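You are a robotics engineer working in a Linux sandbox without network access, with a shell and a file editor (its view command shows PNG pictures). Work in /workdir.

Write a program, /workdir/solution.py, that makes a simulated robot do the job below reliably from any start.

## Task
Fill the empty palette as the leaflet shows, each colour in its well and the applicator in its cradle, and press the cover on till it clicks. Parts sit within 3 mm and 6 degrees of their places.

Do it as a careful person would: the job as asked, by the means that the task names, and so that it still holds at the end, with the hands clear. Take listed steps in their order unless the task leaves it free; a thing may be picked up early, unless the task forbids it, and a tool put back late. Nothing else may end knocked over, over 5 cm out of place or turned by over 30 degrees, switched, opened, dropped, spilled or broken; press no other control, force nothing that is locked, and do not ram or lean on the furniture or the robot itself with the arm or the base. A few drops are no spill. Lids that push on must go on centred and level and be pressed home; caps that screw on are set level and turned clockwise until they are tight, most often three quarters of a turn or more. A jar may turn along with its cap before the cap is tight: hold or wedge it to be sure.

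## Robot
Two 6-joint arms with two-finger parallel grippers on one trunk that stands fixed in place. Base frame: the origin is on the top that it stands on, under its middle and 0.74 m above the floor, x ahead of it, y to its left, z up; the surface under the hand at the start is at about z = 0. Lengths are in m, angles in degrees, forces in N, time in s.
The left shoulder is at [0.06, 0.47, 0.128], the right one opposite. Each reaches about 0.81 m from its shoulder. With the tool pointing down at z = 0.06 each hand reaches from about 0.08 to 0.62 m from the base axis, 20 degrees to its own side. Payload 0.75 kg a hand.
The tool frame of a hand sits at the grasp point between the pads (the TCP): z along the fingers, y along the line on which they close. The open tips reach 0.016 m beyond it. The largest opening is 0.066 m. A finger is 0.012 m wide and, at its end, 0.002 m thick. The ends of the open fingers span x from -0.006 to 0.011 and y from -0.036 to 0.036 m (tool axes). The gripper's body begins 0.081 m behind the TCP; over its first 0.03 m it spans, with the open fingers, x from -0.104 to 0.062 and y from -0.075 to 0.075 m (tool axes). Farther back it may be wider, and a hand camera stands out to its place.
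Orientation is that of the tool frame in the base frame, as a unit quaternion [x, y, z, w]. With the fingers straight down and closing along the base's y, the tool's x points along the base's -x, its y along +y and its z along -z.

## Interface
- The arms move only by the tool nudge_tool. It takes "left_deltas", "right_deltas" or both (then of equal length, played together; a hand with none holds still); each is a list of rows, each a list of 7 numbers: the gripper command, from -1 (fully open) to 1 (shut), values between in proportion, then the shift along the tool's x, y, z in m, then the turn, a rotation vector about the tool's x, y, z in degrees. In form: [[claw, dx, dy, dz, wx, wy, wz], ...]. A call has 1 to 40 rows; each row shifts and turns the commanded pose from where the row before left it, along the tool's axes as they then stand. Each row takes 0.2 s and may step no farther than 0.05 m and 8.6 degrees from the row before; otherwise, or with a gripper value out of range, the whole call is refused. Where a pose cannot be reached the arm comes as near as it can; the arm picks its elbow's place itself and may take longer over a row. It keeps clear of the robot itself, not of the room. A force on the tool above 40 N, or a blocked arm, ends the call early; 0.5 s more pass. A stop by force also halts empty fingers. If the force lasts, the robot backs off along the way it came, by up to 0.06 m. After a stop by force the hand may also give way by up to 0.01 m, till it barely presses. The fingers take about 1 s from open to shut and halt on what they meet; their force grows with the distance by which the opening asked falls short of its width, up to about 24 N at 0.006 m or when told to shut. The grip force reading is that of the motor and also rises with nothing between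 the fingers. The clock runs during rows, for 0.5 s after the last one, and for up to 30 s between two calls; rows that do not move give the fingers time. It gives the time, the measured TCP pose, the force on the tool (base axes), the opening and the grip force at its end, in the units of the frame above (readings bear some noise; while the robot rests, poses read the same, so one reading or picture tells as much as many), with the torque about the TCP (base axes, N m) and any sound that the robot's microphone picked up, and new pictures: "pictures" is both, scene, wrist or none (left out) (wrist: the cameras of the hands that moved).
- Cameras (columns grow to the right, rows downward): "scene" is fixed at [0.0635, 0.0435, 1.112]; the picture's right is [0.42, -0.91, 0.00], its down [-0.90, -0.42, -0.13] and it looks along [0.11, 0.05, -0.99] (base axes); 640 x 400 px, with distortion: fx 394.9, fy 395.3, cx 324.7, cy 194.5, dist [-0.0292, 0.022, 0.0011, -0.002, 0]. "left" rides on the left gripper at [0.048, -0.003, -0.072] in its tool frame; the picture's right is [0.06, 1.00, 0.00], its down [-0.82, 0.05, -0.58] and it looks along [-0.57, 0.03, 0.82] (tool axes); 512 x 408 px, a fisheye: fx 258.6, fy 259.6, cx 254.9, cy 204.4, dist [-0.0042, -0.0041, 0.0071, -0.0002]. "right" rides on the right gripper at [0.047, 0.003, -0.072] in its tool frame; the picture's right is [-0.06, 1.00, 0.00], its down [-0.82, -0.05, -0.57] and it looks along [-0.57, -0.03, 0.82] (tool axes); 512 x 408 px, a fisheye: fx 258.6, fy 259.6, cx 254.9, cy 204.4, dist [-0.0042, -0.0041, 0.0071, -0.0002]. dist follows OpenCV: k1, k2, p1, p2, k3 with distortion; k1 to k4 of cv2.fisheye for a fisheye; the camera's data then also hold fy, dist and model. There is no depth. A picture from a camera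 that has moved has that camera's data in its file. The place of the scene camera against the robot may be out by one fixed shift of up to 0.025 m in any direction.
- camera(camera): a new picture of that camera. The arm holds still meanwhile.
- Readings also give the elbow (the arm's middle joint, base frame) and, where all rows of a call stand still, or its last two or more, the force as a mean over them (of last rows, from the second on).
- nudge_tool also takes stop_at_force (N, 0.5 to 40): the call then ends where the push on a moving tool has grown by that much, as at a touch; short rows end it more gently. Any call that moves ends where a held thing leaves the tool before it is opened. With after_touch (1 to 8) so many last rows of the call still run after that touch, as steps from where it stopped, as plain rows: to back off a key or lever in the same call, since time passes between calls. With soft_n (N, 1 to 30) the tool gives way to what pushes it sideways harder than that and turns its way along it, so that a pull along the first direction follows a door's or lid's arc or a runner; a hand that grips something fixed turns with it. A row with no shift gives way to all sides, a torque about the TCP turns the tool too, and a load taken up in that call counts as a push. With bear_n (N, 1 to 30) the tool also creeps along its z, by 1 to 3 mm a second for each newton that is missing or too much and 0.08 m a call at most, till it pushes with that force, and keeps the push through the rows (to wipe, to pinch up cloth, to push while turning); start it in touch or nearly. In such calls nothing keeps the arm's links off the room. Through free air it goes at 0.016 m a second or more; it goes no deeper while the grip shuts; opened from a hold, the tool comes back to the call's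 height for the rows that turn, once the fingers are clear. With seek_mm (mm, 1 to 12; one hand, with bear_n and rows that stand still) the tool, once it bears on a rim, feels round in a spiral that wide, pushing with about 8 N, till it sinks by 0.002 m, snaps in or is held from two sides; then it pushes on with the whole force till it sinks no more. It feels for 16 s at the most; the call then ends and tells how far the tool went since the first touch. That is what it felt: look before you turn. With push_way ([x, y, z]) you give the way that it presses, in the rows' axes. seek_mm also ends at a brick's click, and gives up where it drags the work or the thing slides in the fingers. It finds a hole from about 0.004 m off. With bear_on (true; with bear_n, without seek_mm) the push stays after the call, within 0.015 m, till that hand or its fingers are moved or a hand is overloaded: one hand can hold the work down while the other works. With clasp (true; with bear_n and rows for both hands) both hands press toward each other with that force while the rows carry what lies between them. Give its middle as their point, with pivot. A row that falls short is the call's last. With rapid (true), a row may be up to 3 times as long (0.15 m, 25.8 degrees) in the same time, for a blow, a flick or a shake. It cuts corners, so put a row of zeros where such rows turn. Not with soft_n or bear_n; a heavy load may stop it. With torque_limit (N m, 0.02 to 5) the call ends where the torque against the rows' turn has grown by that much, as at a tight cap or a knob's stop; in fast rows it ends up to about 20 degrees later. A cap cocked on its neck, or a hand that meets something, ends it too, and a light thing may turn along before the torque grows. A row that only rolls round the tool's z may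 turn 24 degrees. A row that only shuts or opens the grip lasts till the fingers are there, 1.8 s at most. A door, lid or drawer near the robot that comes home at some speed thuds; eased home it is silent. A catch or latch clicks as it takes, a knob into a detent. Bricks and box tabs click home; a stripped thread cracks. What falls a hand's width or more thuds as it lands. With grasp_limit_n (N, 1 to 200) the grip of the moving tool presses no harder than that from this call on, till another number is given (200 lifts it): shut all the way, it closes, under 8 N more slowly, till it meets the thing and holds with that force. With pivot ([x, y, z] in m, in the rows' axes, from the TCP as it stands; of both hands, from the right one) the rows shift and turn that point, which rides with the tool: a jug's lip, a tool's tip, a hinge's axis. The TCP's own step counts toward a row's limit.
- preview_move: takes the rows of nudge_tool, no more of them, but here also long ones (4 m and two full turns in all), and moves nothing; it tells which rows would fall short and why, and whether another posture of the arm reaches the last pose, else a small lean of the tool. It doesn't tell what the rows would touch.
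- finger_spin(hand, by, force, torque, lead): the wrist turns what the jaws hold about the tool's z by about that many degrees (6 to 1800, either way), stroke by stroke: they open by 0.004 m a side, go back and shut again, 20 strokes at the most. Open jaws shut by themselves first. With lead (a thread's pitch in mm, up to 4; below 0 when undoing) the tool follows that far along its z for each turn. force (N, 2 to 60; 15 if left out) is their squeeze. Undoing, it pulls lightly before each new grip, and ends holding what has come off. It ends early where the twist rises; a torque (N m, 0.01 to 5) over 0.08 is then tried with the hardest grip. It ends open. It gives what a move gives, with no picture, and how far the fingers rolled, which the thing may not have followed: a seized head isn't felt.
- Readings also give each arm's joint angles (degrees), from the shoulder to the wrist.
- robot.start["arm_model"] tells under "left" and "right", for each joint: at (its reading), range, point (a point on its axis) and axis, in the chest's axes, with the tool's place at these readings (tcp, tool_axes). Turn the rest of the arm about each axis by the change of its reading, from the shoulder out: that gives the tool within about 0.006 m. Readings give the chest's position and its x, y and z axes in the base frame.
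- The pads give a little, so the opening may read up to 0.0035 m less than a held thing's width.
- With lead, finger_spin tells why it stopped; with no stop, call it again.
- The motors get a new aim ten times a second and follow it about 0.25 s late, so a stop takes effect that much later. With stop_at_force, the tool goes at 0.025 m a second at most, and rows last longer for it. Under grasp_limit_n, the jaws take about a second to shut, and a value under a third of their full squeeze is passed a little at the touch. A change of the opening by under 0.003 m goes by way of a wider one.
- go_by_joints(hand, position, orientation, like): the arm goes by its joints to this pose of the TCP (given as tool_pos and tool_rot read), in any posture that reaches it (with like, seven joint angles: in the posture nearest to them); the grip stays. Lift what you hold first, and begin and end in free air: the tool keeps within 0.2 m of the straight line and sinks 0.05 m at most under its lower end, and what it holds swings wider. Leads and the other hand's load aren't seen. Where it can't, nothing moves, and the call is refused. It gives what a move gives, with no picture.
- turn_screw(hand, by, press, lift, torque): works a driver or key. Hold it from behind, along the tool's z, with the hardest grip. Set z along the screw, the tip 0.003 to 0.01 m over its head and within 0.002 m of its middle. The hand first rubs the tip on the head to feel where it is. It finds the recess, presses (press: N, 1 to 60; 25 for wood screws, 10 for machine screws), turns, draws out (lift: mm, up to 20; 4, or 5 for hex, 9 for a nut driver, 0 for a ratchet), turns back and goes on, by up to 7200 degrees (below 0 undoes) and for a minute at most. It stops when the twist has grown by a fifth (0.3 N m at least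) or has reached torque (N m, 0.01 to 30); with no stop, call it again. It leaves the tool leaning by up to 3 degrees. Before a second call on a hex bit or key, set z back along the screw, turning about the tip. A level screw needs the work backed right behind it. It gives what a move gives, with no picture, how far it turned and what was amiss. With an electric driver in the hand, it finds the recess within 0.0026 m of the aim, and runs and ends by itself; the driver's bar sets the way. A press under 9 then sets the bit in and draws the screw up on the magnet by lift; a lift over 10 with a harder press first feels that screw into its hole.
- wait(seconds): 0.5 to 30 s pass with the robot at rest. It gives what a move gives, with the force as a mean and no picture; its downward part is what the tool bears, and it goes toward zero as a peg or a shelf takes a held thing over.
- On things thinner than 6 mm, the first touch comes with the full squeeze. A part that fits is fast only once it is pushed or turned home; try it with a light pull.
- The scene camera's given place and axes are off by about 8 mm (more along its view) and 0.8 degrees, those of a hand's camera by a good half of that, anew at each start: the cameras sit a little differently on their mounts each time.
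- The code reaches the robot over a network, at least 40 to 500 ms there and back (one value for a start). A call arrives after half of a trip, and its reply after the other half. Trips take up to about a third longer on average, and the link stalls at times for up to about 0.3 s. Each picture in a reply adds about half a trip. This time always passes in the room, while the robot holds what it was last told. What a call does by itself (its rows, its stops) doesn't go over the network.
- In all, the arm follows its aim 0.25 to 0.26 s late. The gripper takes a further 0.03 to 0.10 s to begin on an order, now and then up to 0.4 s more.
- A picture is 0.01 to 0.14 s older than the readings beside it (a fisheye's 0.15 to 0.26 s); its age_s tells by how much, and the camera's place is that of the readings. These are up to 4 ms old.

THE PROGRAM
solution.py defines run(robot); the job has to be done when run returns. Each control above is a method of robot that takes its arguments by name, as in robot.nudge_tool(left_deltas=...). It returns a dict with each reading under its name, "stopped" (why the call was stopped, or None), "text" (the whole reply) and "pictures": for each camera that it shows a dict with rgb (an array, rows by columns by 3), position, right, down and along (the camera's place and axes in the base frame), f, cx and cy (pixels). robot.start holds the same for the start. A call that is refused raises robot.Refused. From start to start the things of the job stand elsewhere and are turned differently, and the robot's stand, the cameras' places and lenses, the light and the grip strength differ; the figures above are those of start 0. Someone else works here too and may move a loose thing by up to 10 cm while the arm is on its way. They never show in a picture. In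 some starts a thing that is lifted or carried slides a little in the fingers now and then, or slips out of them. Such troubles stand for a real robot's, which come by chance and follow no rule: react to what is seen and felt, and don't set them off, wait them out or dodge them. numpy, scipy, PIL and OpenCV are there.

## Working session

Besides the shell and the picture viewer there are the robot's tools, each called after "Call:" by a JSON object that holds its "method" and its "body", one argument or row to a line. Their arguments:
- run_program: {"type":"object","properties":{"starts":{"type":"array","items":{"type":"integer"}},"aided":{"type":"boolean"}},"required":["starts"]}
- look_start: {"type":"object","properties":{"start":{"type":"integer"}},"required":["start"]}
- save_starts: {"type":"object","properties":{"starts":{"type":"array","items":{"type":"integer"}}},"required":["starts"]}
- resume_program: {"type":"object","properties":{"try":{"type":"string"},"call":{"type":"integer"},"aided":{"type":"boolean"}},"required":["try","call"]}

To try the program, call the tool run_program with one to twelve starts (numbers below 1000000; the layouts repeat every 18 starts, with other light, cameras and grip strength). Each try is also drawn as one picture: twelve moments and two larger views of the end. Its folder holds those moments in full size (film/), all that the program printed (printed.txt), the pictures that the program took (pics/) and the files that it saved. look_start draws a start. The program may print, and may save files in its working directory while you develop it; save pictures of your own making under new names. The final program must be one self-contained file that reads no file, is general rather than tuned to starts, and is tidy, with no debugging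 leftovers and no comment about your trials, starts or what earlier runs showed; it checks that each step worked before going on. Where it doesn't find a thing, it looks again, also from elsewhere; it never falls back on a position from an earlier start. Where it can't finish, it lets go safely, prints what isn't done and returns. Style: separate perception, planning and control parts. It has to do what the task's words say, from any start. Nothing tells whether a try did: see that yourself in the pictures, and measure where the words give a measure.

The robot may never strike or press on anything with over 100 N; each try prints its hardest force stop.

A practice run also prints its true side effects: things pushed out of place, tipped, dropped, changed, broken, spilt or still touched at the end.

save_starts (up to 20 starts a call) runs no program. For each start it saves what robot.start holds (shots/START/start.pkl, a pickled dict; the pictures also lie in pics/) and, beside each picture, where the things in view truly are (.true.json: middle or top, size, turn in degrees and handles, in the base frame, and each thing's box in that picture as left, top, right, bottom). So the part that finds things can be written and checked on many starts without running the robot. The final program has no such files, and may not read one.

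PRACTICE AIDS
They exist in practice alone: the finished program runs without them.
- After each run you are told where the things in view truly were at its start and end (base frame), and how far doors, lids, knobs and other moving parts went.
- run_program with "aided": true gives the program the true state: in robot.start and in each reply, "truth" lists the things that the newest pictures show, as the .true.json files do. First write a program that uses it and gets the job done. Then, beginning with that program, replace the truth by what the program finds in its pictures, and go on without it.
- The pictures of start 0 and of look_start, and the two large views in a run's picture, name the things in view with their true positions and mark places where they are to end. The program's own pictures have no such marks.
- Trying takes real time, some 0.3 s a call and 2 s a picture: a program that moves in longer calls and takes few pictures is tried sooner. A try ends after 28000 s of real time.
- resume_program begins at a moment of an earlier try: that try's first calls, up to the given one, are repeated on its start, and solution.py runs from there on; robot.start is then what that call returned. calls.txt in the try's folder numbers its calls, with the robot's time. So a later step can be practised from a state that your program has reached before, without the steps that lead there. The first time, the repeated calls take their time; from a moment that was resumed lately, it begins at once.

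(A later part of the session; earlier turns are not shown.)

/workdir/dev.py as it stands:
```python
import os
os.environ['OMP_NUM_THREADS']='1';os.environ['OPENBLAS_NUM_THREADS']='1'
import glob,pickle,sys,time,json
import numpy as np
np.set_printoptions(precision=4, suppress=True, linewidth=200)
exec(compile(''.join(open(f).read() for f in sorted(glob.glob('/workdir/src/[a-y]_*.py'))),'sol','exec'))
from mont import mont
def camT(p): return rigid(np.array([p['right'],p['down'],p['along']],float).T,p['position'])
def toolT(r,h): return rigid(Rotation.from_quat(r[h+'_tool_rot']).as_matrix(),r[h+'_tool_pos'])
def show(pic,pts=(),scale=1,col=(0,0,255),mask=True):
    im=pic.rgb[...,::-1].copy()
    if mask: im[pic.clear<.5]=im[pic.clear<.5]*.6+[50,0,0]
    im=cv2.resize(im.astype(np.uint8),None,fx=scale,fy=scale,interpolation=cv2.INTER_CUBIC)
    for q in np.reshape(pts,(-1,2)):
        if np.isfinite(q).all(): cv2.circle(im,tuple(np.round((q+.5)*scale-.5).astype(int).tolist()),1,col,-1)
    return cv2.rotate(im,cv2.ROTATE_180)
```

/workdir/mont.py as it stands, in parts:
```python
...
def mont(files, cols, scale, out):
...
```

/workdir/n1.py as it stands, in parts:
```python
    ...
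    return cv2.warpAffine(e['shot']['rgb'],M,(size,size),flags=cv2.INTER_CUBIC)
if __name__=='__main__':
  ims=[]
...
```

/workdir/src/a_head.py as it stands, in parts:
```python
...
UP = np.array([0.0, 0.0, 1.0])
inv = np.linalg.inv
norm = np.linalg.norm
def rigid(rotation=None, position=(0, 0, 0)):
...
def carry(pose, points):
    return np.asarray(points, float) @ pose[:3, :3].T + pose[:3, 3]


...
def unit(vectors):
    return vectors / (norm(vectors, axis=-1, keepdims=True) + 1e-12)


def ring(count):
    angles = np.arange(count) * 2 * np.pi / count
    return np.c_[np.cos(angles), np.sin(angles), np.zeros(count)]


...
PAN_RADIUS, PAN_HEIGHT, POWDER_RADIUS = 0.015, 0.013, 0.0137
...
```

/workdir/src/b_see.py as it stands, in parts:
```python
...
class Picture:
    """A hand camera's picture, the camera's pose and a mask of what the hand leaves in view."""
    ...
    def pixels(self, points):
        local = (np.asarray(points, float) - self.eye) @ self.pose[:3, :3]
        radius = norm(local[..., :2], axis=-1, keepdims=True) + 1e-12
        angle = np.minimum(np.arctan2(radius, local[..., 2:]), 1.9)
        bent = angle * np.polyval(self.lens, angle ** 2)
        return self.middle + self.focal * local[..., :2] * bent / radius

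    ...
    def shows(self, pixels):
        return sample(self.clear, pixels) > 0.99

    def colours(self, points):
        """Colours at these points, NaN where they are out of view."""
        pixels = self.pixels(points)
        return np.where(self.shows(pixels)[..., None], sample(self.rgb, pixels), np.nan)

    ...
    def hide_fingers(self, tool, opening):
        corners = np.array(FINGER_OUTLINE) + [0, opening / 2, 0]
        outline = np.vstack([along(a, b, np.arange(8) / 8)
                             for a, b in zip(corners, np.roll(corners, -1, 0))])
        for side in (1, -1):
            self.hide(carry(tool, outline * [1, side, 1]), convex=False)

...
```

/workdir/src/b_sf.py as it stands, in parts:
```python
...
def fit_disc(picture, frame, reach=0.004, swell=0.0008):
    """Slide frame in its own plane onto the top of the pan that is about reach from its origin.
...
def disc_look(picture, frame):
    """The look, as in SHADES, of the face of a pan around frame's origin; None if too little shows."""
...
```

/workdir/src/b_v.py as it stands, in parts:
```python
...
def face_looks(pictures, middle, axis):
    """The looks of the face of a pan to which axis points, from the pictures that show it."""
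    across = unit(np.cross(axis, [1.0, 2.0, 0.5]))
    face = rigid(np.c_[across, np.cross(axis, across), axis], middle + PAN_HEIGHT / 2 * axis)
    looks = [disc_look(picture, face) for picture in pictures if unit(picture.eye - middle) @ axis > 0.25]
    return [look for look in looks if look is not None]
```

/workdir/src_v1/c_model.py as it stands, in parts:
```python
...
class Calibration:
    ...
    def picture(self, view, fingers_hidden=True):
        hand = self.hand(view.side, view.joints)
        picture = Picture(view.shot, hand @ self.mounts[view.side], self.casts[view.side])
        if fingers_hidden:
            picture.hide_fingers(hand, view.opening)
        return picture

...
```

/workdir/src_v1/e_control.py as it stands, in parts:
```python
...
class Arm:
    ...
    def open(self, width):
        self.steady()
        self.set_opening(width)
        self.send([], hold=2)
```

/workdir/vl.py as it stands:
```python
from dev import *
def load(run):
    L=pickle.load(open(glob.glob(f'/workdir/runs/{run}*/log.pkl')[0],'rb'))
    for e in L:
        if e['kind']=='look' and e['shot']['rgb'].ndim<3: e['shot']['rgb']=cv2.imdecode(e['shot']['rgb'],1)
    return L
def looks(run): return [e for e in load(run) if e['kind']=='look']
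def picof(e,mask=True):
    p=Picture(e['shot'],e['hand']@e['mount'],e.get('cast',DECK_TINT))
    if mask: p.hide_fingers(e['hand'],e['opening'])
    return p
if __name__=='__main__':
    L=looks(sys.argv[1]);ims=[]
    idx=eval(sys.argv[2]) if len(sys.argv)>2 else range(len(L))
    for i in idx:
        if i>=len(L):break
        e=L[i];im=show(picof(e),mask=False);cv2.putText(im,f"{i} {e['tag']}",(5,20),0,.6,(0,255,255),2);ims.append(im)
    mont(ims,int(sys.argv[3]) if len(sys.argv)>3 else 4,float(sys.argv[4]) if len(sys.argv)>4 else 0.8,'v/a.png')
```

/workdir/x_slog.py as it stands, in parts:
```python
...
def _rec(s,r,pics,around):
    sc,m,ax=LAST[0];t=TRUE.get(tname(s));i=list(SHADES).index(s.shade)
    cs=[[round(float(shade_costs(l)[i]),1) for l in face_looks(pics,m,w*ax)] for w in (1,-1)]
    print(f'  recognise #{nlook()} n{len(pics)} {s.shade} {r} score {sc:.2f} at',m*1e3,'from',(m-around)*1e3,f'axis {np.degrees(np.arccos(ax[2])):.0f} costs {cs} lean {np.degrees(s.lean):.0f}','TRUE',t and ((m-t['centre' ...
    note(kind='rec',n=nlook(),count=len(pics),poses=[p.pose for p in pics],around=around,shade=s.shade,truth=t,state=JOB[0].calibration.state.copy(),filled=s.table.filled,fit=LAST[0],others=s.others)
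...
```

```bash
cd /workdir; for r in 025_start3 025_start8; do echo == $r; grep -v '^ *$' runs/$r/printed.txt | grep -E "recognise|righting|likely|stray|DROPPED|Setback|grasp err|seated" | cut -c1-260 | head -70; done
```

```text
== 025_start3
    grasp err [ 0.2 -0.5 -1.1] crept [0.2 0.5 0.6] opening 0.0276
DROPPED the grey pan at [297.7 -14.8  63.4] ([0.351, -0.069, 0.019], 180)
Setback: the grey pan is not in the fingers
  recognise #22 n4 grey False score 0.21 at [312.1   1.9  13.5] from [10.  -9.5 -8.5] axis 35 costs [[19.8, 21.6, 23.3, 23.6], []] lean 0 TRUE (array([-38.9,  70.9,  -5.5]), 180)
  likely 44 rank [0] [[349, -69, 18], [354, -91, 18], [255, 75, 22], [362, 75, 14], [422, -52, 22], [269, -22, 22]]
  recognise #29 n4 grey False score 0.17 at [348.9 -67.   17.5] from [0.  1.5 0. ] axis 4 costs [[6.9, 0.1, 0.5, 2.6], []] lean 0 TRUE (array([-2.1,  2. , -1.5]), 180)
  recognise #33 n4 grey False score 0.17 at [353.8 -89.9  12. ] from [ 0.  1. -6.] axis 34 costs [[19.3, 23.2, 20.2, 20.9], []] lean 0 TRUE (array([  2.8, -20.9,  -7. ]), 180)
  recognise #37 n4 grey False score -0.02 at [245.9  81.7  13.5] from [-9.5  7.  -8.5] axis 53 costs [[17.1, 10.8, 7.8], []] lean 0 TRUE (array([-105.1,  150.7,   -5.5]), 180)
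  likely 113 rank [0] [[349, -68, 17], [453, 240, 18], [520, -90, 22], [260, -70, 18], [467, 123, 10], [470, 197, 10]]
  recognise #57 n4 grey False score 0.16 at [349.7 -67.2  17.5] from [0.5 0.5 0. ] axis 6 costs [[8.4, 0.0, 0.3, 2.8], []] lean 0 TRUE (array([-1.3,  1.8, -1.5]), 180)
  recognise #61 n4 grey False score 0.13 at [449.3 229.   23. ] from [ -4. -11.   5.] axis 63 costs [[39.0], []] lean 0 TRUE (array([ 98.3, 298. ,   4. ]), 180)
  recognise #65 n4 grey False score 0.19 at [531.  -83.5  19.5] from [11.   6.5 -2.5] axis 60 costs [[], []] lean 0 TRUE (array([180. , -14.5,   0.5]), 180)
  recognise #69 n4 grey False score -0.04 at [268.5 -81.5  18.5] from [  8.5 -11.5   0.5] axis 67 costs [[12.6, 14.8], []] lean 0 TRUE (array([-82.5, -12.5,  -0.5]), 180)
  recognise #73 n4 grey False score 0.07 at [476.2 122.8   6.5] from [ 9.5 -0.5 -3.5] axis 57 costs [[16.4], []] lean 0 TRUE (array([125.2, 191.8, -12.5]), 180)
  recognise #77 n4 grey False score 0.01 at [457.  207.2  11. ] from [-13.   10.5   1. ] axis 74 costs [[7.9], [10.8]] lean 0 TRUE (array([106. , 276.2,  -8. ]), 180)
Setback: the grey pan is not found
    grasp err [-0.7 -0.8 -1.7] crept [-0.3 -0.8 -0.3] opening 0.028
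    seated #82 [-1.2  0.9  1.  -2.3  1.1  0. ] 0.75 TRUE [-1.   0.7] [0.007, 0.02] tilt 180
    seated #83 [-0.2  0.4 -0.2  0.8 -2.1 -0. ] 0.18 TRUE [-1.   0.7] [0.007, 0.02] tilt 180
    grasp err [-1.1  1.1  0.4] crept [0.2 0.3 0.1] opening 0.0278
DROPPED the green pan at [362.1 -93.3  76. ] ([0.355, -0.046, 0.022], 92)
Setback: the green pan is not in the fingers
  recognise #90 n4 green False score 0.23 at [354.6 -89.4  12.5] from [-3.5  5.5 -9.5] axis 36 costs [[16.6, 23.9, 23.9, 23.9], []] lean 0 TRUE (array([ -0.4, -43.4,  -9.5]), 92)
  likely 26 rank [0] [[354, -43, 18], [291, -228, 22], [421, -2, 26], [395, -168, 26], [315, -228, 22], [301, -168, 26]]
  recognise #97 n4 green False score 0.26 at [353.7 -44.7  21. ] from [-0.5 -1.5  3. ] axis 87 costs [[18.6], [17.6, 18.1]] lean 0 TRUE (array([-1.3,  1.3, -1. ]), 92)
  recognise #101 n4 green False score 0.21 at [ 288.9 -240.2   12.5] from [ -2.5 -12.   -9.5] axis 63 costs [[26.6], []] lean 0 TRUE (array([ -66.1, -194.2,   -9.5]), 92)
  recognise #105 n4 green False score 0.02 at [425.9   1.9  21.5] from [ 4.5  3.5 -4.5] axis 70 costs [[17.1], [18.8]] lean 0 TRUE (array([70.9, 47.9, -0.5]), 92)
  likely 93 rank [0] [[355, -43, 18], [523, -83, 22], [460, 150, 26], [617, 273, 18], [463, 133, 18], [173, -413, 26]]
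  recognise #125 n4 green False score 0.29 at [354.2 -44.3  21.5] from [-0.5 -1.   3.5] axis 86 costs [[18.6], [17.4, 16.6]] lean 0 TRUE (array([-0.8,  1.7, -0.5]), 92)
  recognise #129 n4 green False score 0.17 at [518.8 -68.8  12. ] from [ -4.5  14.5 -10. ] axis 49 costs [[], []] lean 0 TRUE (array([163.8, -22.8, -10. ]), 92)
  recognise #133 n4 green False score 0.02 at [464.5 162.5  25. ] from [ 4.5 12.5 -1. ] axis 67 costs [[19.3], []] lean 0 TRUE (array([109.5, 208.5,   3. ]), 92)
  recognise #137 n4 green False score -0.18 at [609.2 270.3   5.5] from [ -7.5  -3.  -12.5] axis 49 costs [[17.2, 17.6], []] lean 0 TRUE (array([254.2, 316.3, -16.5]), 92)
  recognise #141 n4 green False score 0.06 at [475.3 141.8   7. ] from [ 12.    8.5 -11. ] axis 57 costs [[18.5], []] lean 0 TRUE (array([120.3, 187.8, -15. ]), 92)
Setback: the green pan is not found
Setback: the green pan is not found
Setback: the green pan is not found
Setback: the green pan is not found
Setback: the green pan is not found
Setback: the green pan is not found
Setback: the green pan is not found
Setback: the green pan is not found
Setback: the green pan is not found
Setback: the green pan is not found
Setback: the green pan is not found
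    grasp err [-0.9 -1.9  0.8] crept [-0.2 -2.   0.3] opening 0.028
DROPPED the yellow pan at [331.8  48.4  76.3] ([0.392, 0.04, 0.013], 30)
Setback: the yellow pan is not in the fingers
  recognise #308 n4 yellow False score 0.07 at [369.6  59.1   2.5] from [12.5  0.  -8.5] axis 66 costs [[21.2], []] lean 0 TRUE (array([-22.4,  19.1, -10.5]), 30)
  likely 28 rank [0] [[390, 42, 7], [354, -45, 18], [424, -58, 22], [277, 62, 14], [330, 39, 22], [470, 89, 10]]
  recognise #315 n4 yellow True score 0.39 at [389.4  40.6  12. ] from [-1.  -1.5  5.5] axis 35 costs [[0.8, 0.7, 0.6, 1.0], []] lean 35 TRUE (array([-2.6,  0.6, -1. ]), 30)
  righting left tilt -20 -> 0 lean 35 -> 15 d-6.3 c2.7 spot [140.   41.5  10.1]
    stray refine 0.30 [-0.7  0.   0. ]
    stray refine 0.40 [0.  0.7 0. ]
    grasp err [-1.   0.1 -0.9] crept [-0.4 -0.3  1. ] opening 0.0282
  recognise #322 n4 yellow True score 0.41 at [140.8  42.2   6. ] from [ 0.5  0.5 -5. ] axis 0 costs [[0.4, 1.5, 0.6, 3.6], []] lean 0 TRUE (array([-2.2, -1.8, -1. ]), 0)
    grasp err [0.7 0.3 0.2] crept [-0.  0.  0.] opening 0.0281
    seated #327 [ 0.   0.1  0.2 -0.4  0.  -0. ] 0.15 TRUE [-0.   0.7] [0.007, 0.02] tilt 0
    grasp err [-0.9  0.7 -0.4] crept [ 0.1 -0.4  0.1] opening 0.028
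DROPPED the blue pan at [ 232.3 -125.6   83.6] ([0.07, -0.043, 0.015], 92)
Setback: the blue pan is not in the fingers
  recognise #334 n4 blue False score -0.01 at [ 267.6 -119.3   13. ] from [ 8.  -3.5  2. ] axis 78 costs [[20.5, 19.6], []] lean 0 TRUE (array([197.6, -76.3,  -2. ]), 92)
  likely 28 rank [] [[376, -249, 18], [360, -249, 14], [293, -239, 26], [330, -242, 26], [336, -169, 10], [266, -236, 14]]
  recognise #341 n4 blue False score 0.06 at [ 378.7 -251.1   11.5] from [ 2.5 -2.  -6.5] axis 61 costs [[22.6, 24.7], []] lean 0 TRUE (array([ 308.7, -208.1,   -3.5]), 92)
  recognise #345 n4 blue False score 0.06 at [ 343.1 -248.6    5.5] from [-16.5   0.5  -8.5] axis 59 costs [[23.8, 21.7], []] lean 0 TRUE (array([ 273.1, -205.6,   -9.5]), 92)
  recognise #349 n4 blue False score 0.13 at [ 286.9 -246.1   26.5] from [-6.  -7.   0.5] axis 70 costs [[31.1], []] lean 0 TRUE (array([ 216.9, -203.1,   11.5]), 92)
  likely 109 rank [0] [[67, -43, 10], [463, 177, 18], [463, 197, 18], [463, 103, 18], [523, -83, 22], [623, 280, 10]]
  recognise #369 n4 blue False score 0.40 at [ 68.7 -43.8  16.5] from [ 2.  -0.5  6.5] axis 94 costs [[16.5, 14.6], [16.0, 18.1]] lean 0 TRUE (array([-1.3, -0.8,  1.5]), 92)
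  recognise #373 n4 blue False score -0.02 at [457.8 188.2  25.5] from [-5.5 11.5  7.5] axis 67 costs [[19.1], []] lean 0 TRUE (array([387.8, 231.2,  10.5]), 92)
  recognise #377 n4 blue False score 0.02 at [450.8 209.2  30. ] from [-12.5  12.5  12. ] axis 70 costs [[19.8], [22.2]] lean 0 TRUE (array([380.8, 252.2,  15. ]), 92)
  recognise #381 n4 blue False score 0.04 at [464.8 102.8  22. ] from [ 1.5 -0.5  4. ] axis 57 costs [[20.0], []] lean 0 TRUE (array([394.8, 145.8,   7. ]), 92)
== 025_start8
    grasp err [-0.9  0.1 -0.5] crept [-0.3 -0.7  0.2] opening 0.0279
DROPPED the grey pan at [ 360.2 -102.2   77.6] ([0.47, -0.073, 0.013], 36)
Setback: the grey pan is not in the fingers
  recognise #22 n4 grey False score 0.01 at [ 381.5 -100.4   15.5] from [12.  -1.5 -6.5] axis 45 costs [[9.9, 12.6, 8.3], []] lean 0 TRUE (array([-88.5, -27.4,   2.5]), 36)
  likely 36 rank [0] [[469, -72, 6], [389, -212, 26], [419, -216, 14], [359, -212, 14], [336, -212, 14], [446, -216, 14]]
  recognise #29 n4 grey True score 0.48 at [468.5 -74.2  13.5] from [-1.  -2.   7.5] axis 35 costs [[1.5, 0.3, 2.1, 0.3], []] lean 35 TRUE (array([-1.5, -1.2,  0.5]), 36)
  righting right tilt -20 -> 0 lean 35 -> 15 d-6.3 c1.6 spot [140.   38.5  10.1]
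    stray refine 0.28 [0. 0. 0.]
    stray refine 0.37 [-0.7  0.   0. ]
Setback: the fingers do not get down to the grey pan
  recognise #35 n4 grey True score 0.47 at [468.5 -74.2  14. ] from [0.  0.  0.5] axis 35 costs [[1.4, 0.2, 2.9, 0.4], []] lean 35 TRUE (array([-1.5, -1.2,  1. ]), 36)
  righting right tilt -20 -> 0 lean 35 -> 15 d-6.3 c6.6 spot [140.   38.5  10.1]
    stray refine 0.29 [0.7 0.  0. ]
    stray refine 0.33 [-0.7  0.   0. ]
    grasp err [-0.2  0.6 -0.5] crept [-0.5 -0.1 -0.7] opening 0.0283
  recognise #42 n4 grey True score 0.41 at [143.8  37.    6.5] from [ 1.5 -2.  -4.5] axis 5 costs [[1.0, 3.0, 0.4, 5.6], []] lean 5 TRUE (array([ 1.8,  2. , -0.5]), 0)
    grasp err [-1.3  0.5  0.4] crept [ 0.5 -0.1  1.3] opening 0.0279
    seated #47 [-0.6 -0.6  0.7  0.4 -3.7  0. ] 0.70 TRUE [0.1 0.5] [0.007, 0.02] tilt 0
    seated #48 [ 0.1 -0.5  0.1  1.  -1.1  0. ] 0.21 TRUE [0.1 0.5] [0.007, 0.02] tilt 0
    grasp err [-0.3 -0.7  1.1] crept [0. 0. 0.] opening 0.028
DROPPED the orange pan at [350.4 -78.4  56.7] ([0.387, -0.064, 0.014], 0)
Setback: the orange pan is not in the fingers
  recognise #55 n4 orange False score 0.01 at [341.8 -81.1  13. ] from [-3. -6. -9.] axis 6 costs [[16.1, 15.6, 16.8, 16.5], []] lean 0 TRUE (array([-45.2, -17.1,  -1. ]), 0)
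  likely 31 rank [0] [[386, -65, 13], [341, -208, 18], [325, -208, 14], [361, -208, 22], [425, -208, 22], [351, 45, 22]]
  recognise #62 n4 orange True score 0.44 at [385.7 -65.3  14. ] from [ 0.  -0.5  0.5] axis 5 costs [[0.7, 3.8, 1.5, 2.3], []] lean 5 TRUE (array([-1.3, -1.3, -0. ]), 0)
    grasp err [-0.8 -0.1 -0.6] crept [ 0.5 -0.   0.9] opening 0.0279
    seated #67 [ 0.2 -0.   0.7 -0.4 -2.3 -0. ] 0.55 TRUE [0.6 0.9] [0.007, 0.02] tilt 0
    seated #68 [ 0.5 -0.2  0.3 -0.8 -1.8  0. ] 0.36 TRUE [0.6 0.9] [0.007, 0.02] tilt 0
    grasp err [0.9 0.7 1.7] crept [-0.6 -0.2  0.2] opening 0.028
DROPPED the cream pan at [295.  -41.5  55.9] ([0.282, -0.058, 0.022], 92)
Setback: the cream pan is not in the fingers
  recognise #75 n4 cream False score -0.05 at [286.4 -48.5  14.5] from [ 11.  -16.5  -7.5] axis 73 costs [[29.3], [13.7]] lean 0 TRUE (array([ 4.4,  9.5, -7.5]), 92)
  likely 21 rank [0] [[285, -55, 18], [352, 38, 30], [252, 71, 14], [219, 95, 14], [359, 55, 10], [205, -72, 18]]
  recognise #82 n4 cream True score 0.33 at [280.7 -57.1  22. ] from [-4.5 -2.5  4. ] axis 88 costs [[9.7], [20.4]] lean 92 TRUE (array([-1.3,  0.9,  0. ]), 92)
  righting right tilt -30 -> 40 lean 92 -> 22 d-8.0 c2.0 spot [140.   35.   11.6]
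    stray refine 0.20 [0. 0. 0.]
    stray refine 0.29 [ 0.7 -0.7  0. ]
    grasp err [0.1 0.8 0.4] crept [-0.4 -0.4 -0. ] opening 0.0279
  recognise #89 n4 cream True score 0.43 at [141.2  38.1   5.5] from [-0.5  2.  -5.5] axis 0 costs [[0.9, 2.3, 0.2, 3.1], []] lean 0 TRUE (array([ 1.2,  2.1, -1.5]), 0)
    grasp err [ 0.1  1.  -0.3] crept [0.7 0.2 0.1] opening 0.028
    seated #94 [0.1 0.1 0.1 1.4 0.1 0. ] 0.20 TRUE [-0.4  1.2] [0.007, 0.02] tilt 0
    grasp err [-0.6  0.5  0.3] crept [0.2 0.7 0.5] opening 0.0281
DROPPED the black pan at [334.8 -92.6  87.5] ([0.34, -0.118, 0.019], 0)
Setback: the black pan is not in the fingers
  recognise #101 n4 black False score 0.01 at [342.8 -79.6  13. ] from [-1.   2.5 -9. ] axis 7 costs [[11.2, 10.4, 10.7, 11.0], []] lean 0 TRUE (array([ 2.8, 38.4, -6. ]), 0)
  likely 29 rank [0] [[340, -119, 14], [340, -212, 10], [430, -215, 14], [320, -212, 10], [414, -212, 18], [394, -212, 22]]
  recognise #108 n4 black True score 0.36 at [ 339.9 -118.3   18.5] from [-0.5  0.5  4.5] axis 6 costs [[0.7, 1.6, 1.8, 2.0], []] lean 6 TRUE (array([-0.1, -0.3, -0.5]), 0)
    grasp err [-1.  -0.1 -0.8] crept [ 0.2 -1.  -0.8] opening 0.0277
    seated #113 [ 0.1 -0.5  0.4 -0.2 -0.3  0. ] 0.23 TRUE [-0.   1.6] [0.007, 0.02] tilt 0
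  DROPPED the grey pan ([0.47, -0.073, 0.013], 36)
  DROPPED the orange pan ([0.387, -0.064, 0.014], 0)
  DROPPED the cream pan ([0.282, -0.058, 0.022], 92)
  DROPPED the black pan ([0.34, -0.118, 0.019], 0)
```

```bash
cd /workdir && cat n1.py | head -30; cat > o1.py <<'EOF'
from vl import *
def recs(run):
    L=load(run);lk=[e for e in L if e['kind']=='look'];out=[]
    for e in L:
        if e['kind']=='rec':
            pics=[]
            for l,pose in zip(lk[e['n']-e['count']+1:e['n']+1],e['poses']):
                p=Picture(l['shot'],pose,l['cast']);p.hide_fingers(pose@inv(l['mount']),l['opening']);pics.append(p)
            e['pics']=pics;e['run']=run;out.append(e)
    return out
def crop(p,c,r=40,s=3):
    x,y=p.pixels(c);im=cv2.getRectSubPix(p.rgb[...,::-1].copy(),(2*r,2*r),(float(x),float(y)))
    return cv2.rotate(cv2.resize(im,None,fx=s,fy=s,interpolation=cv2.INTER_CUBIC).clip(0,255).astype(np.uint8),cv2.ROTATE_180)
if __name__=='__main__':
    ims=[]
    for run in sys.argv[1:]:
        for e in recs(run):
            sc,m,ax=e['fit']
            if norm(m-e['truth']['centre'])<.006:
                print(run,e['n'],e['shade'],e['truth']['tilt'],f'{sc:.2f}')
                for w in (1,-1): print('    ',w,np.round(face_looks(e['pics'],m,w*ax),2).tolist())
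                for p in e['pics']:
                    im=crop(p,m);cv2.putText(im,f"{e['n']} {e['shade']} {e['truth']['tilt']}",(3,15),0,.5,(0,0,255),1);ims.append(im)
    mont(ims,8,1,'v/a.png')
EOF
python o1.py 025_start3 025_start8
```

```text
from vl import *
def crop(e,pt,r=0.035,size=220):
    p=picof(e,False);c=p.pixels(np.array(pt));w=r/norm(pt-p.eye)*p.focal[0]
    M=np.array([[size/2/w,0,size/2-c[0]*size/2/w],[0,size/2/w,size/2-c[1]*size/2/w]])
    return cv2.warpAffine(e['shot']['rgb'],M,(size,size),flags=cv2.INTER_CUBIC)
if __name__=='__main__':
  ims=[]
  for run,pt,lo,hi in [('022_start115',(.209,.114,.012),98,138),('022_start115',(.178,.16,.007),221,390),('022_start117',(.446,-.019,.022),58,240),('022_start118',(.258,.192,.019),28,207),('022_start118',(.175,.216,.007),18,21),('022_start118',(.257,.046,.007),447,629)]:
    L=looks(run)[lo:hi];pt=np.array(pt);c=[]
    for e in L:
        p=picof(e)
        if p.shows(p.pixels(pt[None]))[0]: c.append((norm(pt-p.eye),e))
    c.sort(key=lambda x:x[0]);ch=[]
    for d,e in c:
        if all(norm(picof(e,False).eye-picof(o,False).eye)>.04 for _,o in ch): ch.append((d,e))
        if len(ch)==6:break
    for k in range(6):
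        if k<len(ch):
            im=crop(ch[k][1],pt);cv2.putText(im,f"{ch[k][1]['n']} d{ch[k][0]*100:.0f}",(3,15),0,.5,(255,0,0),1)
        else: im=np.zeros((220,220,3),np.uint8)
        ims.append(im)
  cv2.imwrite('v/a.png',np.vstack([np.hstack(ims[i:i+6]) for i in range(0,len(ims),6)])[...,::-1])
025_start3 29 grey 180 0.17
     1 [[-0.12999999523162842, -0.019999999552965164, 0.05999999865889549, 0.23999999463558197], [-0.14000000059604645, -0.019999999552965164, -0.10000000149011612, 0.05000000074505806], [-0.11999999731779099, -0.019999999552965164, -0.03999999910593033, 0.019999999552965164], [-0.20999999344348907, -0.029999999329447746, 0.07000000029802322, 0.029999999329447746]]
     -1 []
025_start3 57 grey 180 0.16
     1 [[-0.10999999940395355, -0.009999999776482582, 0.25999999046325684, 0.18000000715255737], [-0.14000000059604645, -0.019999999552965164, -0.07999999821186066, 0.03999999910593033], [-0.11999999731779099, -0.009999999776482582, -0.10000000149011612, 0.029999999329447746], [-0.2199999988079071, -0.029999999329447746, 0.07999999821186066, 0.029999999329447746]]
     -1 []
025_start3 97 green 92 0.26
     1 [[0.03999999910593033, 0.0, -0.3199999928474426, 0.20000000298023224]]
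     -1 [[0.009999999776482582, 0.7400000095367432, -1.5499999523162842, 0.33000001311302185], [-0.009999999776482582, 0.6499999761581421, -1.6200000047683716, 0.25]]
025_start3 125 green 92 0.29
     1 [[0.029999999329447746, 0.0, -0.30000001192092896, 0.1899999976158142]]
     -1 [[0.009999999776482582, 0.7400000095367432, -1.5700000524520874, 0.30000001192092896], [0.009999999776482582, 0.6899999976158142, -1.6200000047683716, 0.23000000417232513]]
025_start3 315 yellow 30 0.39
     1 [[1.4900000095367432, 0.6299999952316284, -0.12999999523162842, 0.05000000074505806], [1.5299999713897705, 0.6499999761581421, -0.28999999165534973, 0.10000000149011612], [1.4299999475479126, 0.6100000143051147, -0.23000000417232513, 0.029999999329447746], [1.5399999618530273, 0.6499999761581421, -0.36000001430511475, 0.09000000357627869]]
     -1 []
025_start3 322 yellow 0 0.41
     1 [[1.4299999475479126, 0.6100000143051147, -0.20999999344348907, 0.05999999865889549], [1.409999966621399, 0.6100000143051147, -0.20999999344348907, 0.11999999731779099], [1.3899999856948853, 0.6000000238418579, -0.20999999344348907, 0.05000000074505806], [1.3799999952316284, 0.6000000238418579, -0.15000000596046448, 0.1599999964237213]]
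     -1 []
025_start3 369 blue 92 0.40
     1 [[-1.2200000286102295, -0.25999999046325684, -1.100000023841858, 0.28999999165534973], [-1.2599999904632568, -0.2199999988079071, -1.059999942779541, 0.2800000011920929]]
     -1 [[0.27000001072883606, 0.05000000074505806, -0.5099999904632568, 0.12999999523162842], [0.2800000011920929, 0.05000000074505806, -0.33000001311302185, 0.14000000059604645]]
025_start8 29 grey 36 0.48
     1 [[-0.17000000178813934, -0.029999999329447746, -0.20999999344348907, 0.029999999329447746], [-0.15000000596046448, -0.029999999329447746, -0.05999999865889549, 0.05000000074505806], [-0.15000000596046448, -0.029999999329447746, -0.14000000059604645, 0.11999999731779099], [-0.15000000596046448, -0.029999999329447746, -0.09000000357627869, 0.05000000074505806]]
     -1 []
025_start8 35 grey 36 0.47
     1 [[-0.1599999964237213, -0.029999999329447746, -0.20999999344348907, 0.05999999865889549], [-0.14000000059604645, -0.029999999329447746, -0.05000000074505806, 0.029999999329447746], [-0.1599999964237213, -0.029999999329447746, -0.20000000298023224, 0.11999999731779099], [-0.1599999964237213, -0.029999999329447746, -0.15000000596046448, 0.03999999910593033]]
     -1 []
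025_start8 42 grey 0 0.41
     1 [[-0.14000000059604645, -0.019999999552965164, -0.14000000059604645, 0.09000000357627869], [-0.11999999731779099, -0.019999999552965164, -0.05999999865889549, 0.15000000596046448], [-0.12999999523162842, -0.029999999329447746, -0.05000000074505806, 0.05999999865889549], [-0.12999999523162842, -0.019999999552965164, -0.03999999910593033, 0.23999999463558197]]
     -1 []
025_start8 62 orange 0 0.44
     1 [[1.5700000524520874, 0.23999999463558197, -0.4699999988079071, 0.05999999865889549], [1.5800000429153442, 0.23000000417232513, -0.6499999761581421, 0.10999999940395355], [1.5700000524520874, 0.23999999463558197, -0.5299999713897705, 0.07999999821186066], [1.5800000429153442, 0.23999999463558197, -0.5899999737739563, 0.05999999865889549]]
     -1 []
025_start8 82 cream 92 0.33
     1 [[0.019999999552965164, -0.009999999776482582, -0.20000000298023224, 0.11999999731779099]]
     -1 [[0.17000000178813934, 0.03999999910593033, -0.5299999713897705, 0.44999998807907104]]
025_start8 89 cream 0 0.43
     1 [[0.07000000029802322, 0.029999999329447746, 0.25999999046325684, 0.09000000357627869], [0.07000000029802322, 0.029999999329447746, 0.2800000011920929, 0.12999999523162842], [0.05999999865889549, 0.029999999329447746, 0.2800000011920929, 0.05000000074505806], [0.05999999865889549, 0.029999999329447746, 0.3199999928474426, 0.15000000596046448]]
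     -1 []
025_start8 108 black 0 0.36
     1 [[-0.07999999821186066, -0.029999999329447746, -1.2300000190734863, 0.09000000357627869], [-0.07999999821186066, -0.029999999329447746, -1.3700000047683716, 0.07999999821186066], [-0.07999999821186066, -0.029999999329447746, -1.399999976158142, 0.07999999821186066], [-0.05000000074505806, -0.029999999329447746, -1.059999942779541, 0.03999999910593033]]
     -1 []
```

View /workdir/v/a.png

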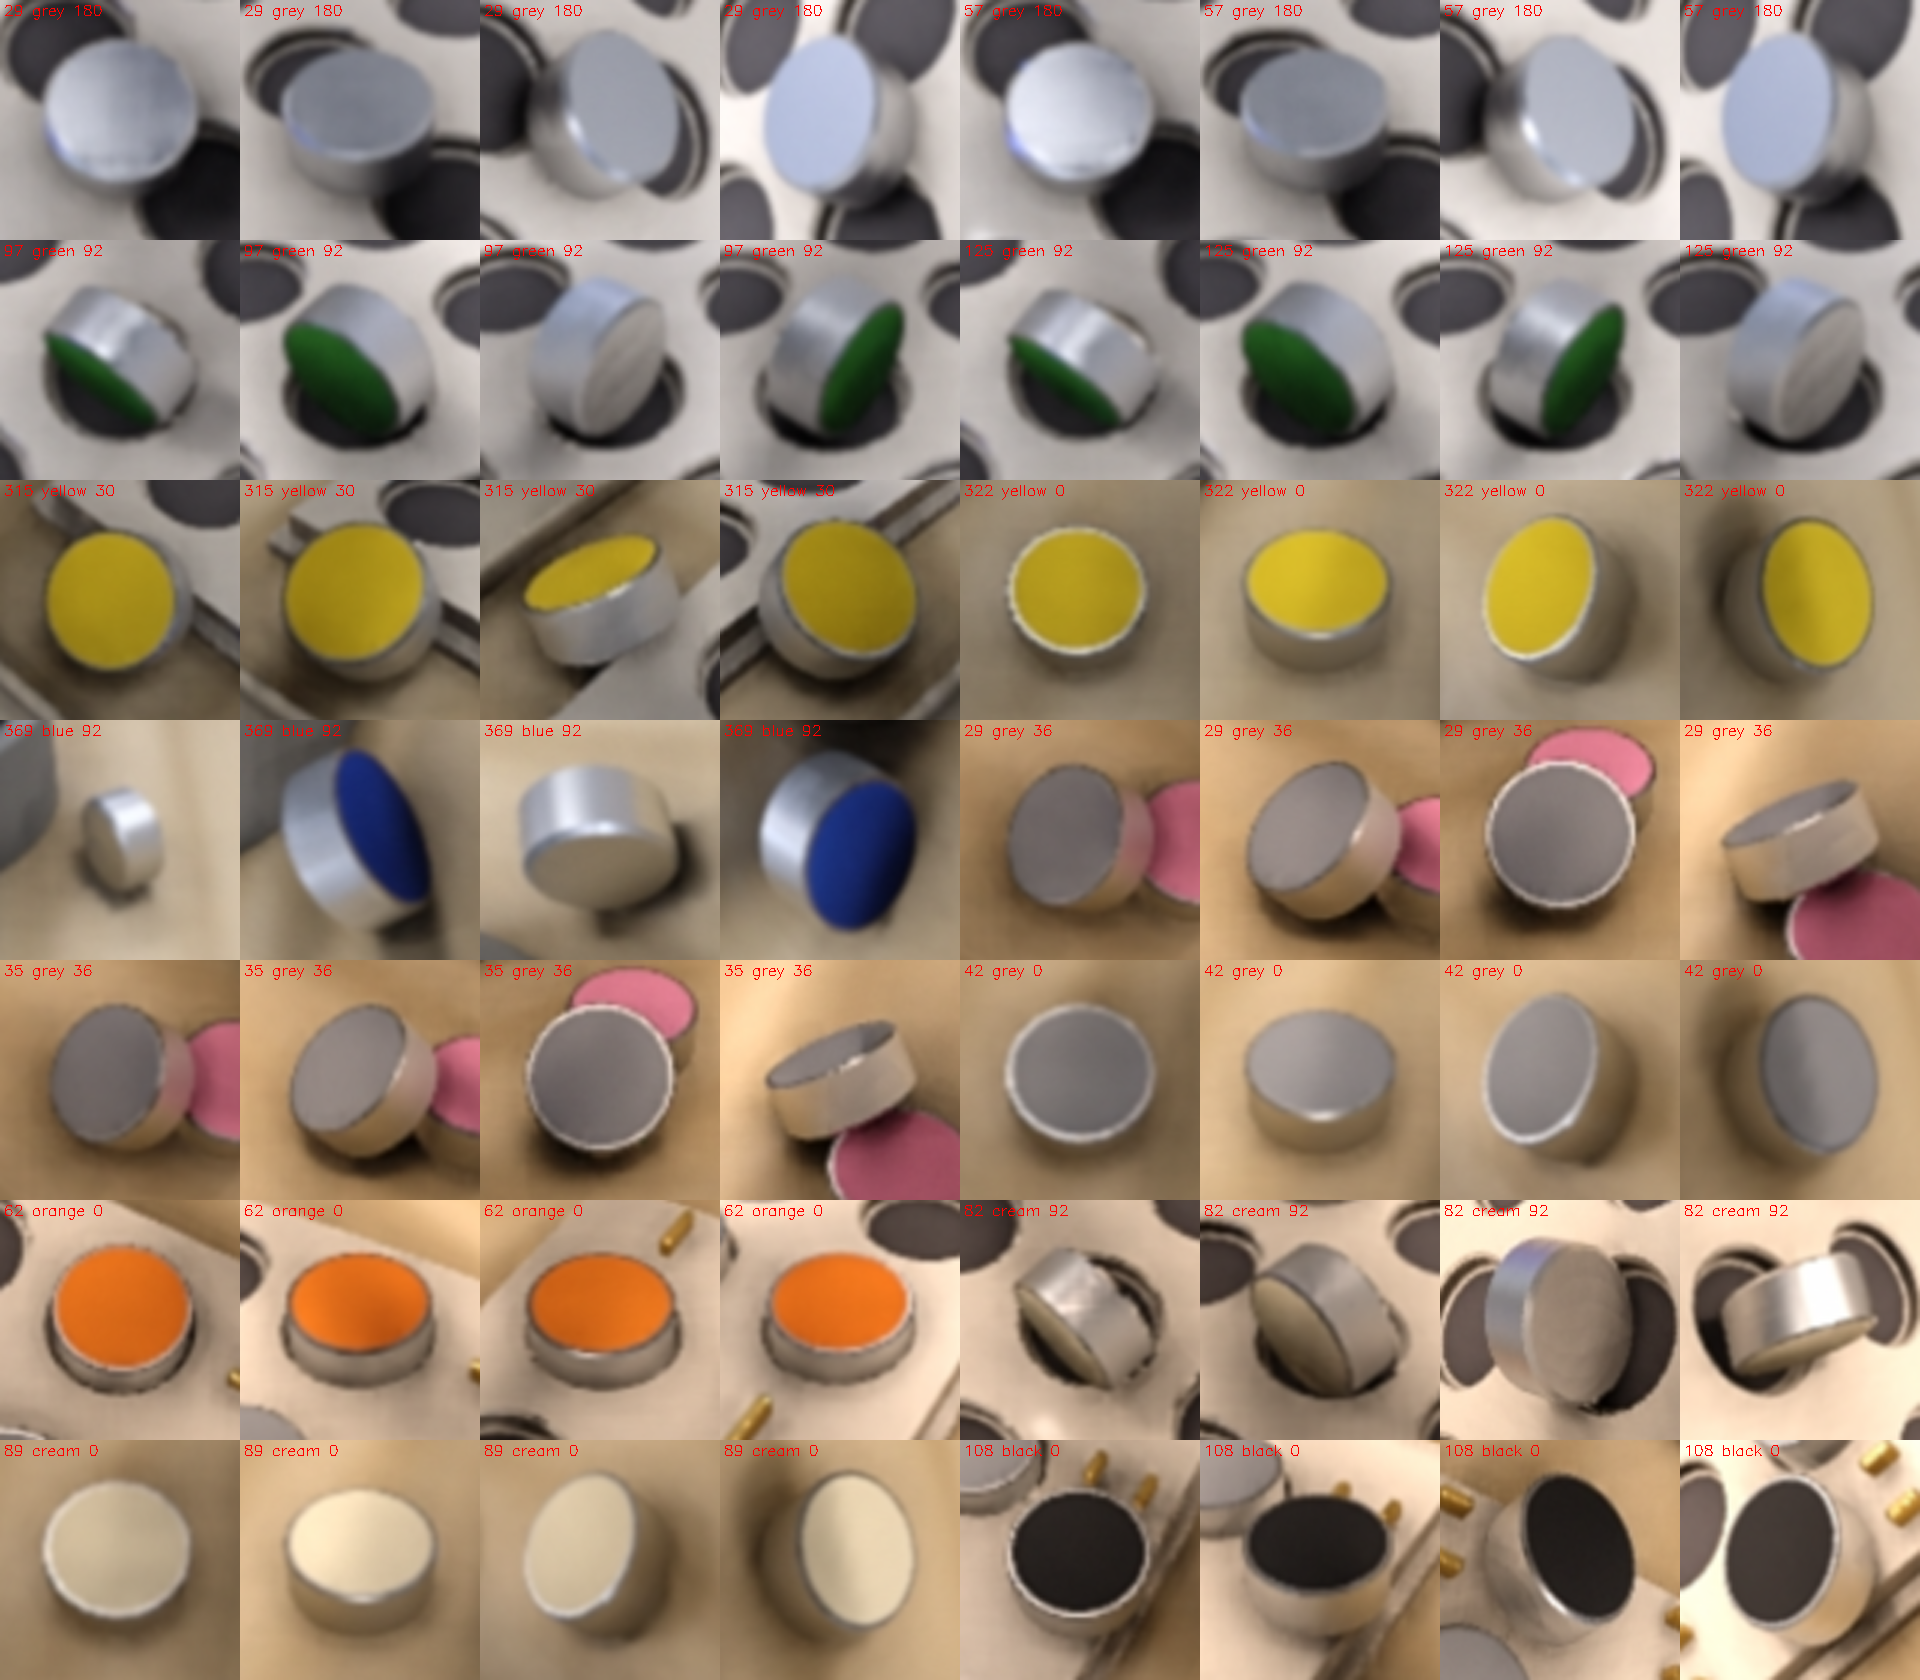

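```bash
cd /workdir && cat > o2.py <<'EOF'
from o1 import *
def rim_line(picture, face):
    radii=np.arange(0.0112,0.0175,0.0003)
    c=picture.colours(carry(face, ring(24)[:,None]*radii[:,None]))
    v=np.log(c.mean(2)+25);v=v[~np.isnan(v).any(1)]
    if len(v)<10: return np.nan
    k=4;a,b=v[:,k:-k]-v[:,:-2*k],v[:,k:-k]-v[:,2*k:]
    line=np.where(a*b>0,np.minimum(abs(a),abs(b)),0).max(1)
    return np.percentile(line,[30,50]).round(3).tolist()
def face(m,ax):
    a=unit(np.cross(ax,[1.,2,.5]));return rigid(np.c_[a,np.cross(ax,a),ax],m+PAN_HEIGHT/2*ax)
for run in ('025_start3','025_start8'):
    for e in recs(run):
        sc,m,ax=e['fit']
        if norm(m-e['truth']['centre'])<.006 and e['shade'] in('grey','cream'):
            print(run,e['n'],e['shade'],e['truth']['tilt'],[[rim_line(p,face(m,w*ax)) for p in e['pics'] if unit(p.eye-m)@(w*ax)>.25] for w in (1,-1)])
S=pickle.load(open('strays.pkl','rb'))
for s in S:
    if s['t']['tilt']>170:
        c=np.array(s['t']['centre']);out=[];eyes=[]
        for e in s['looks']:
            p=picof(e)
            if norm(p.eye-c)<.2 and p.shows(p.pixels(c[None]))[0] and all(norm(p.eye-o)>.02 for o in eyes):
                eyes.append(p.eye);fr,sup=fit_disc(p,rigid(None,c+.0065*UP),reach=.01)
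                if sup>.4: out.append((rim_line(p,fr),np.round(disc_look(p,fr).astype(float),2).tolist()))
        print(s['run'],s['shade'],*out[:8],sep='\n   ')
for run in sorted(glob.glob('runs/02[34]_*/log.pkl')):
    out=[]
    for e in looks(run.split('/')[1]):
        t=[t for t in e['truth'] or [] if t['name'].startswith('grey')]
        if not t or t[0]['tilt']>3 or e['in_hand'] is not None: continue
        c=np.array(t[0]['centre']);p=picof(e)
        if norm(p.eye-c)<.18 and p.shows(p.pixels(c[None]))[0]:
            fr,sup=fit_disc(p,rigid(None,c+.0065*UP),reach=.01)
            if sup>.4: out.append(rim_line(p,fr))
    print(run,out[:10])
EOF
python o2.py
```

```text
025_start3 29 grey 180 [[[0.013, 0.023], [0.0, 0.015], [0.001, 0.004], [0.0, 0.003]], []]
025_start3 57 grey 180 [[[0.004, 0.018], [0.002, 0.008], [0.0, 0.016], [0.002, 0.006]], []]
025_start8 29 grey 36 [[[0.043, 0.066], [0.047, 0.102], [0.241, 0.282], [0.0, 0.014]], []]
025_start8 35 grey 36 [[[0.05, 0.058], [0.042, 0.091], [0.227, 0.247], [0.0, 0.013]], []]
025_start8 42 grey 0 [[[0.129, 0.181], [0.025, 0.038], [0.015, 0.092], [0.056, 0.086]], []]
025_start8 82 cream 92 [[[0.034, 0.073]], [[0.067, 0.141]]]
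025_start8 89 cream 0 [[[0.031, 0.058], [0.025, 0.042], [0.003, 0.024], [0.06, 0.075]], []]
022_start115
   black
022_start117
   brown
022_start118
   brown
   ([0.03, 0.063], [-0.12, 0.0, -0.08, 0.18])
022_start118
   cream
   ([0.012, 0.03], [-0.1, -0.01, 0.3, 0.13])
   ([0.038, 0.075], [-0.11, -0.02, 0.76, 0.24])
024_start208
   brown
   ([0.041, 0.079], [-0.06, -0.01, -0.36, 0.54])
   ([0.003, 0.015], [-0.09, -0.01, -0.04, 0.05])
   ([0.13, 0.334], [-0.06, -0.01, -0.28, 0.43])
   ([0.174, 0.226], [-0.08, -0.02, -0.17, 0.23])
   ([0.084, 0.126], [-0.04, -0.0, -0.43, 0.04])
022_start117
   grey
   ([0.002, 0.004], [-0.12, -0.02, 0.14, 0.07])
runs/024_start202/log.pkl []
runs/024_start207/log.pkl [[0.122, 0.198], [0.089, 0.106], [0.03, 0.048], [0.231, 0.375], [0.05, 0.083], [0.012, 0.026], [0.077, 0.114], [0.059, 0.106], [0.059, 0.082]]
runs/024_start208/log.pkl [[0.04, 0.058], [0.089, 0.162], [0.12, 0.166], [0.069, 0.091], [0.047, 0.087], [0.024, 0.056]]
runs/024_start209/log.pkl [[0.224, 0.243]]
```

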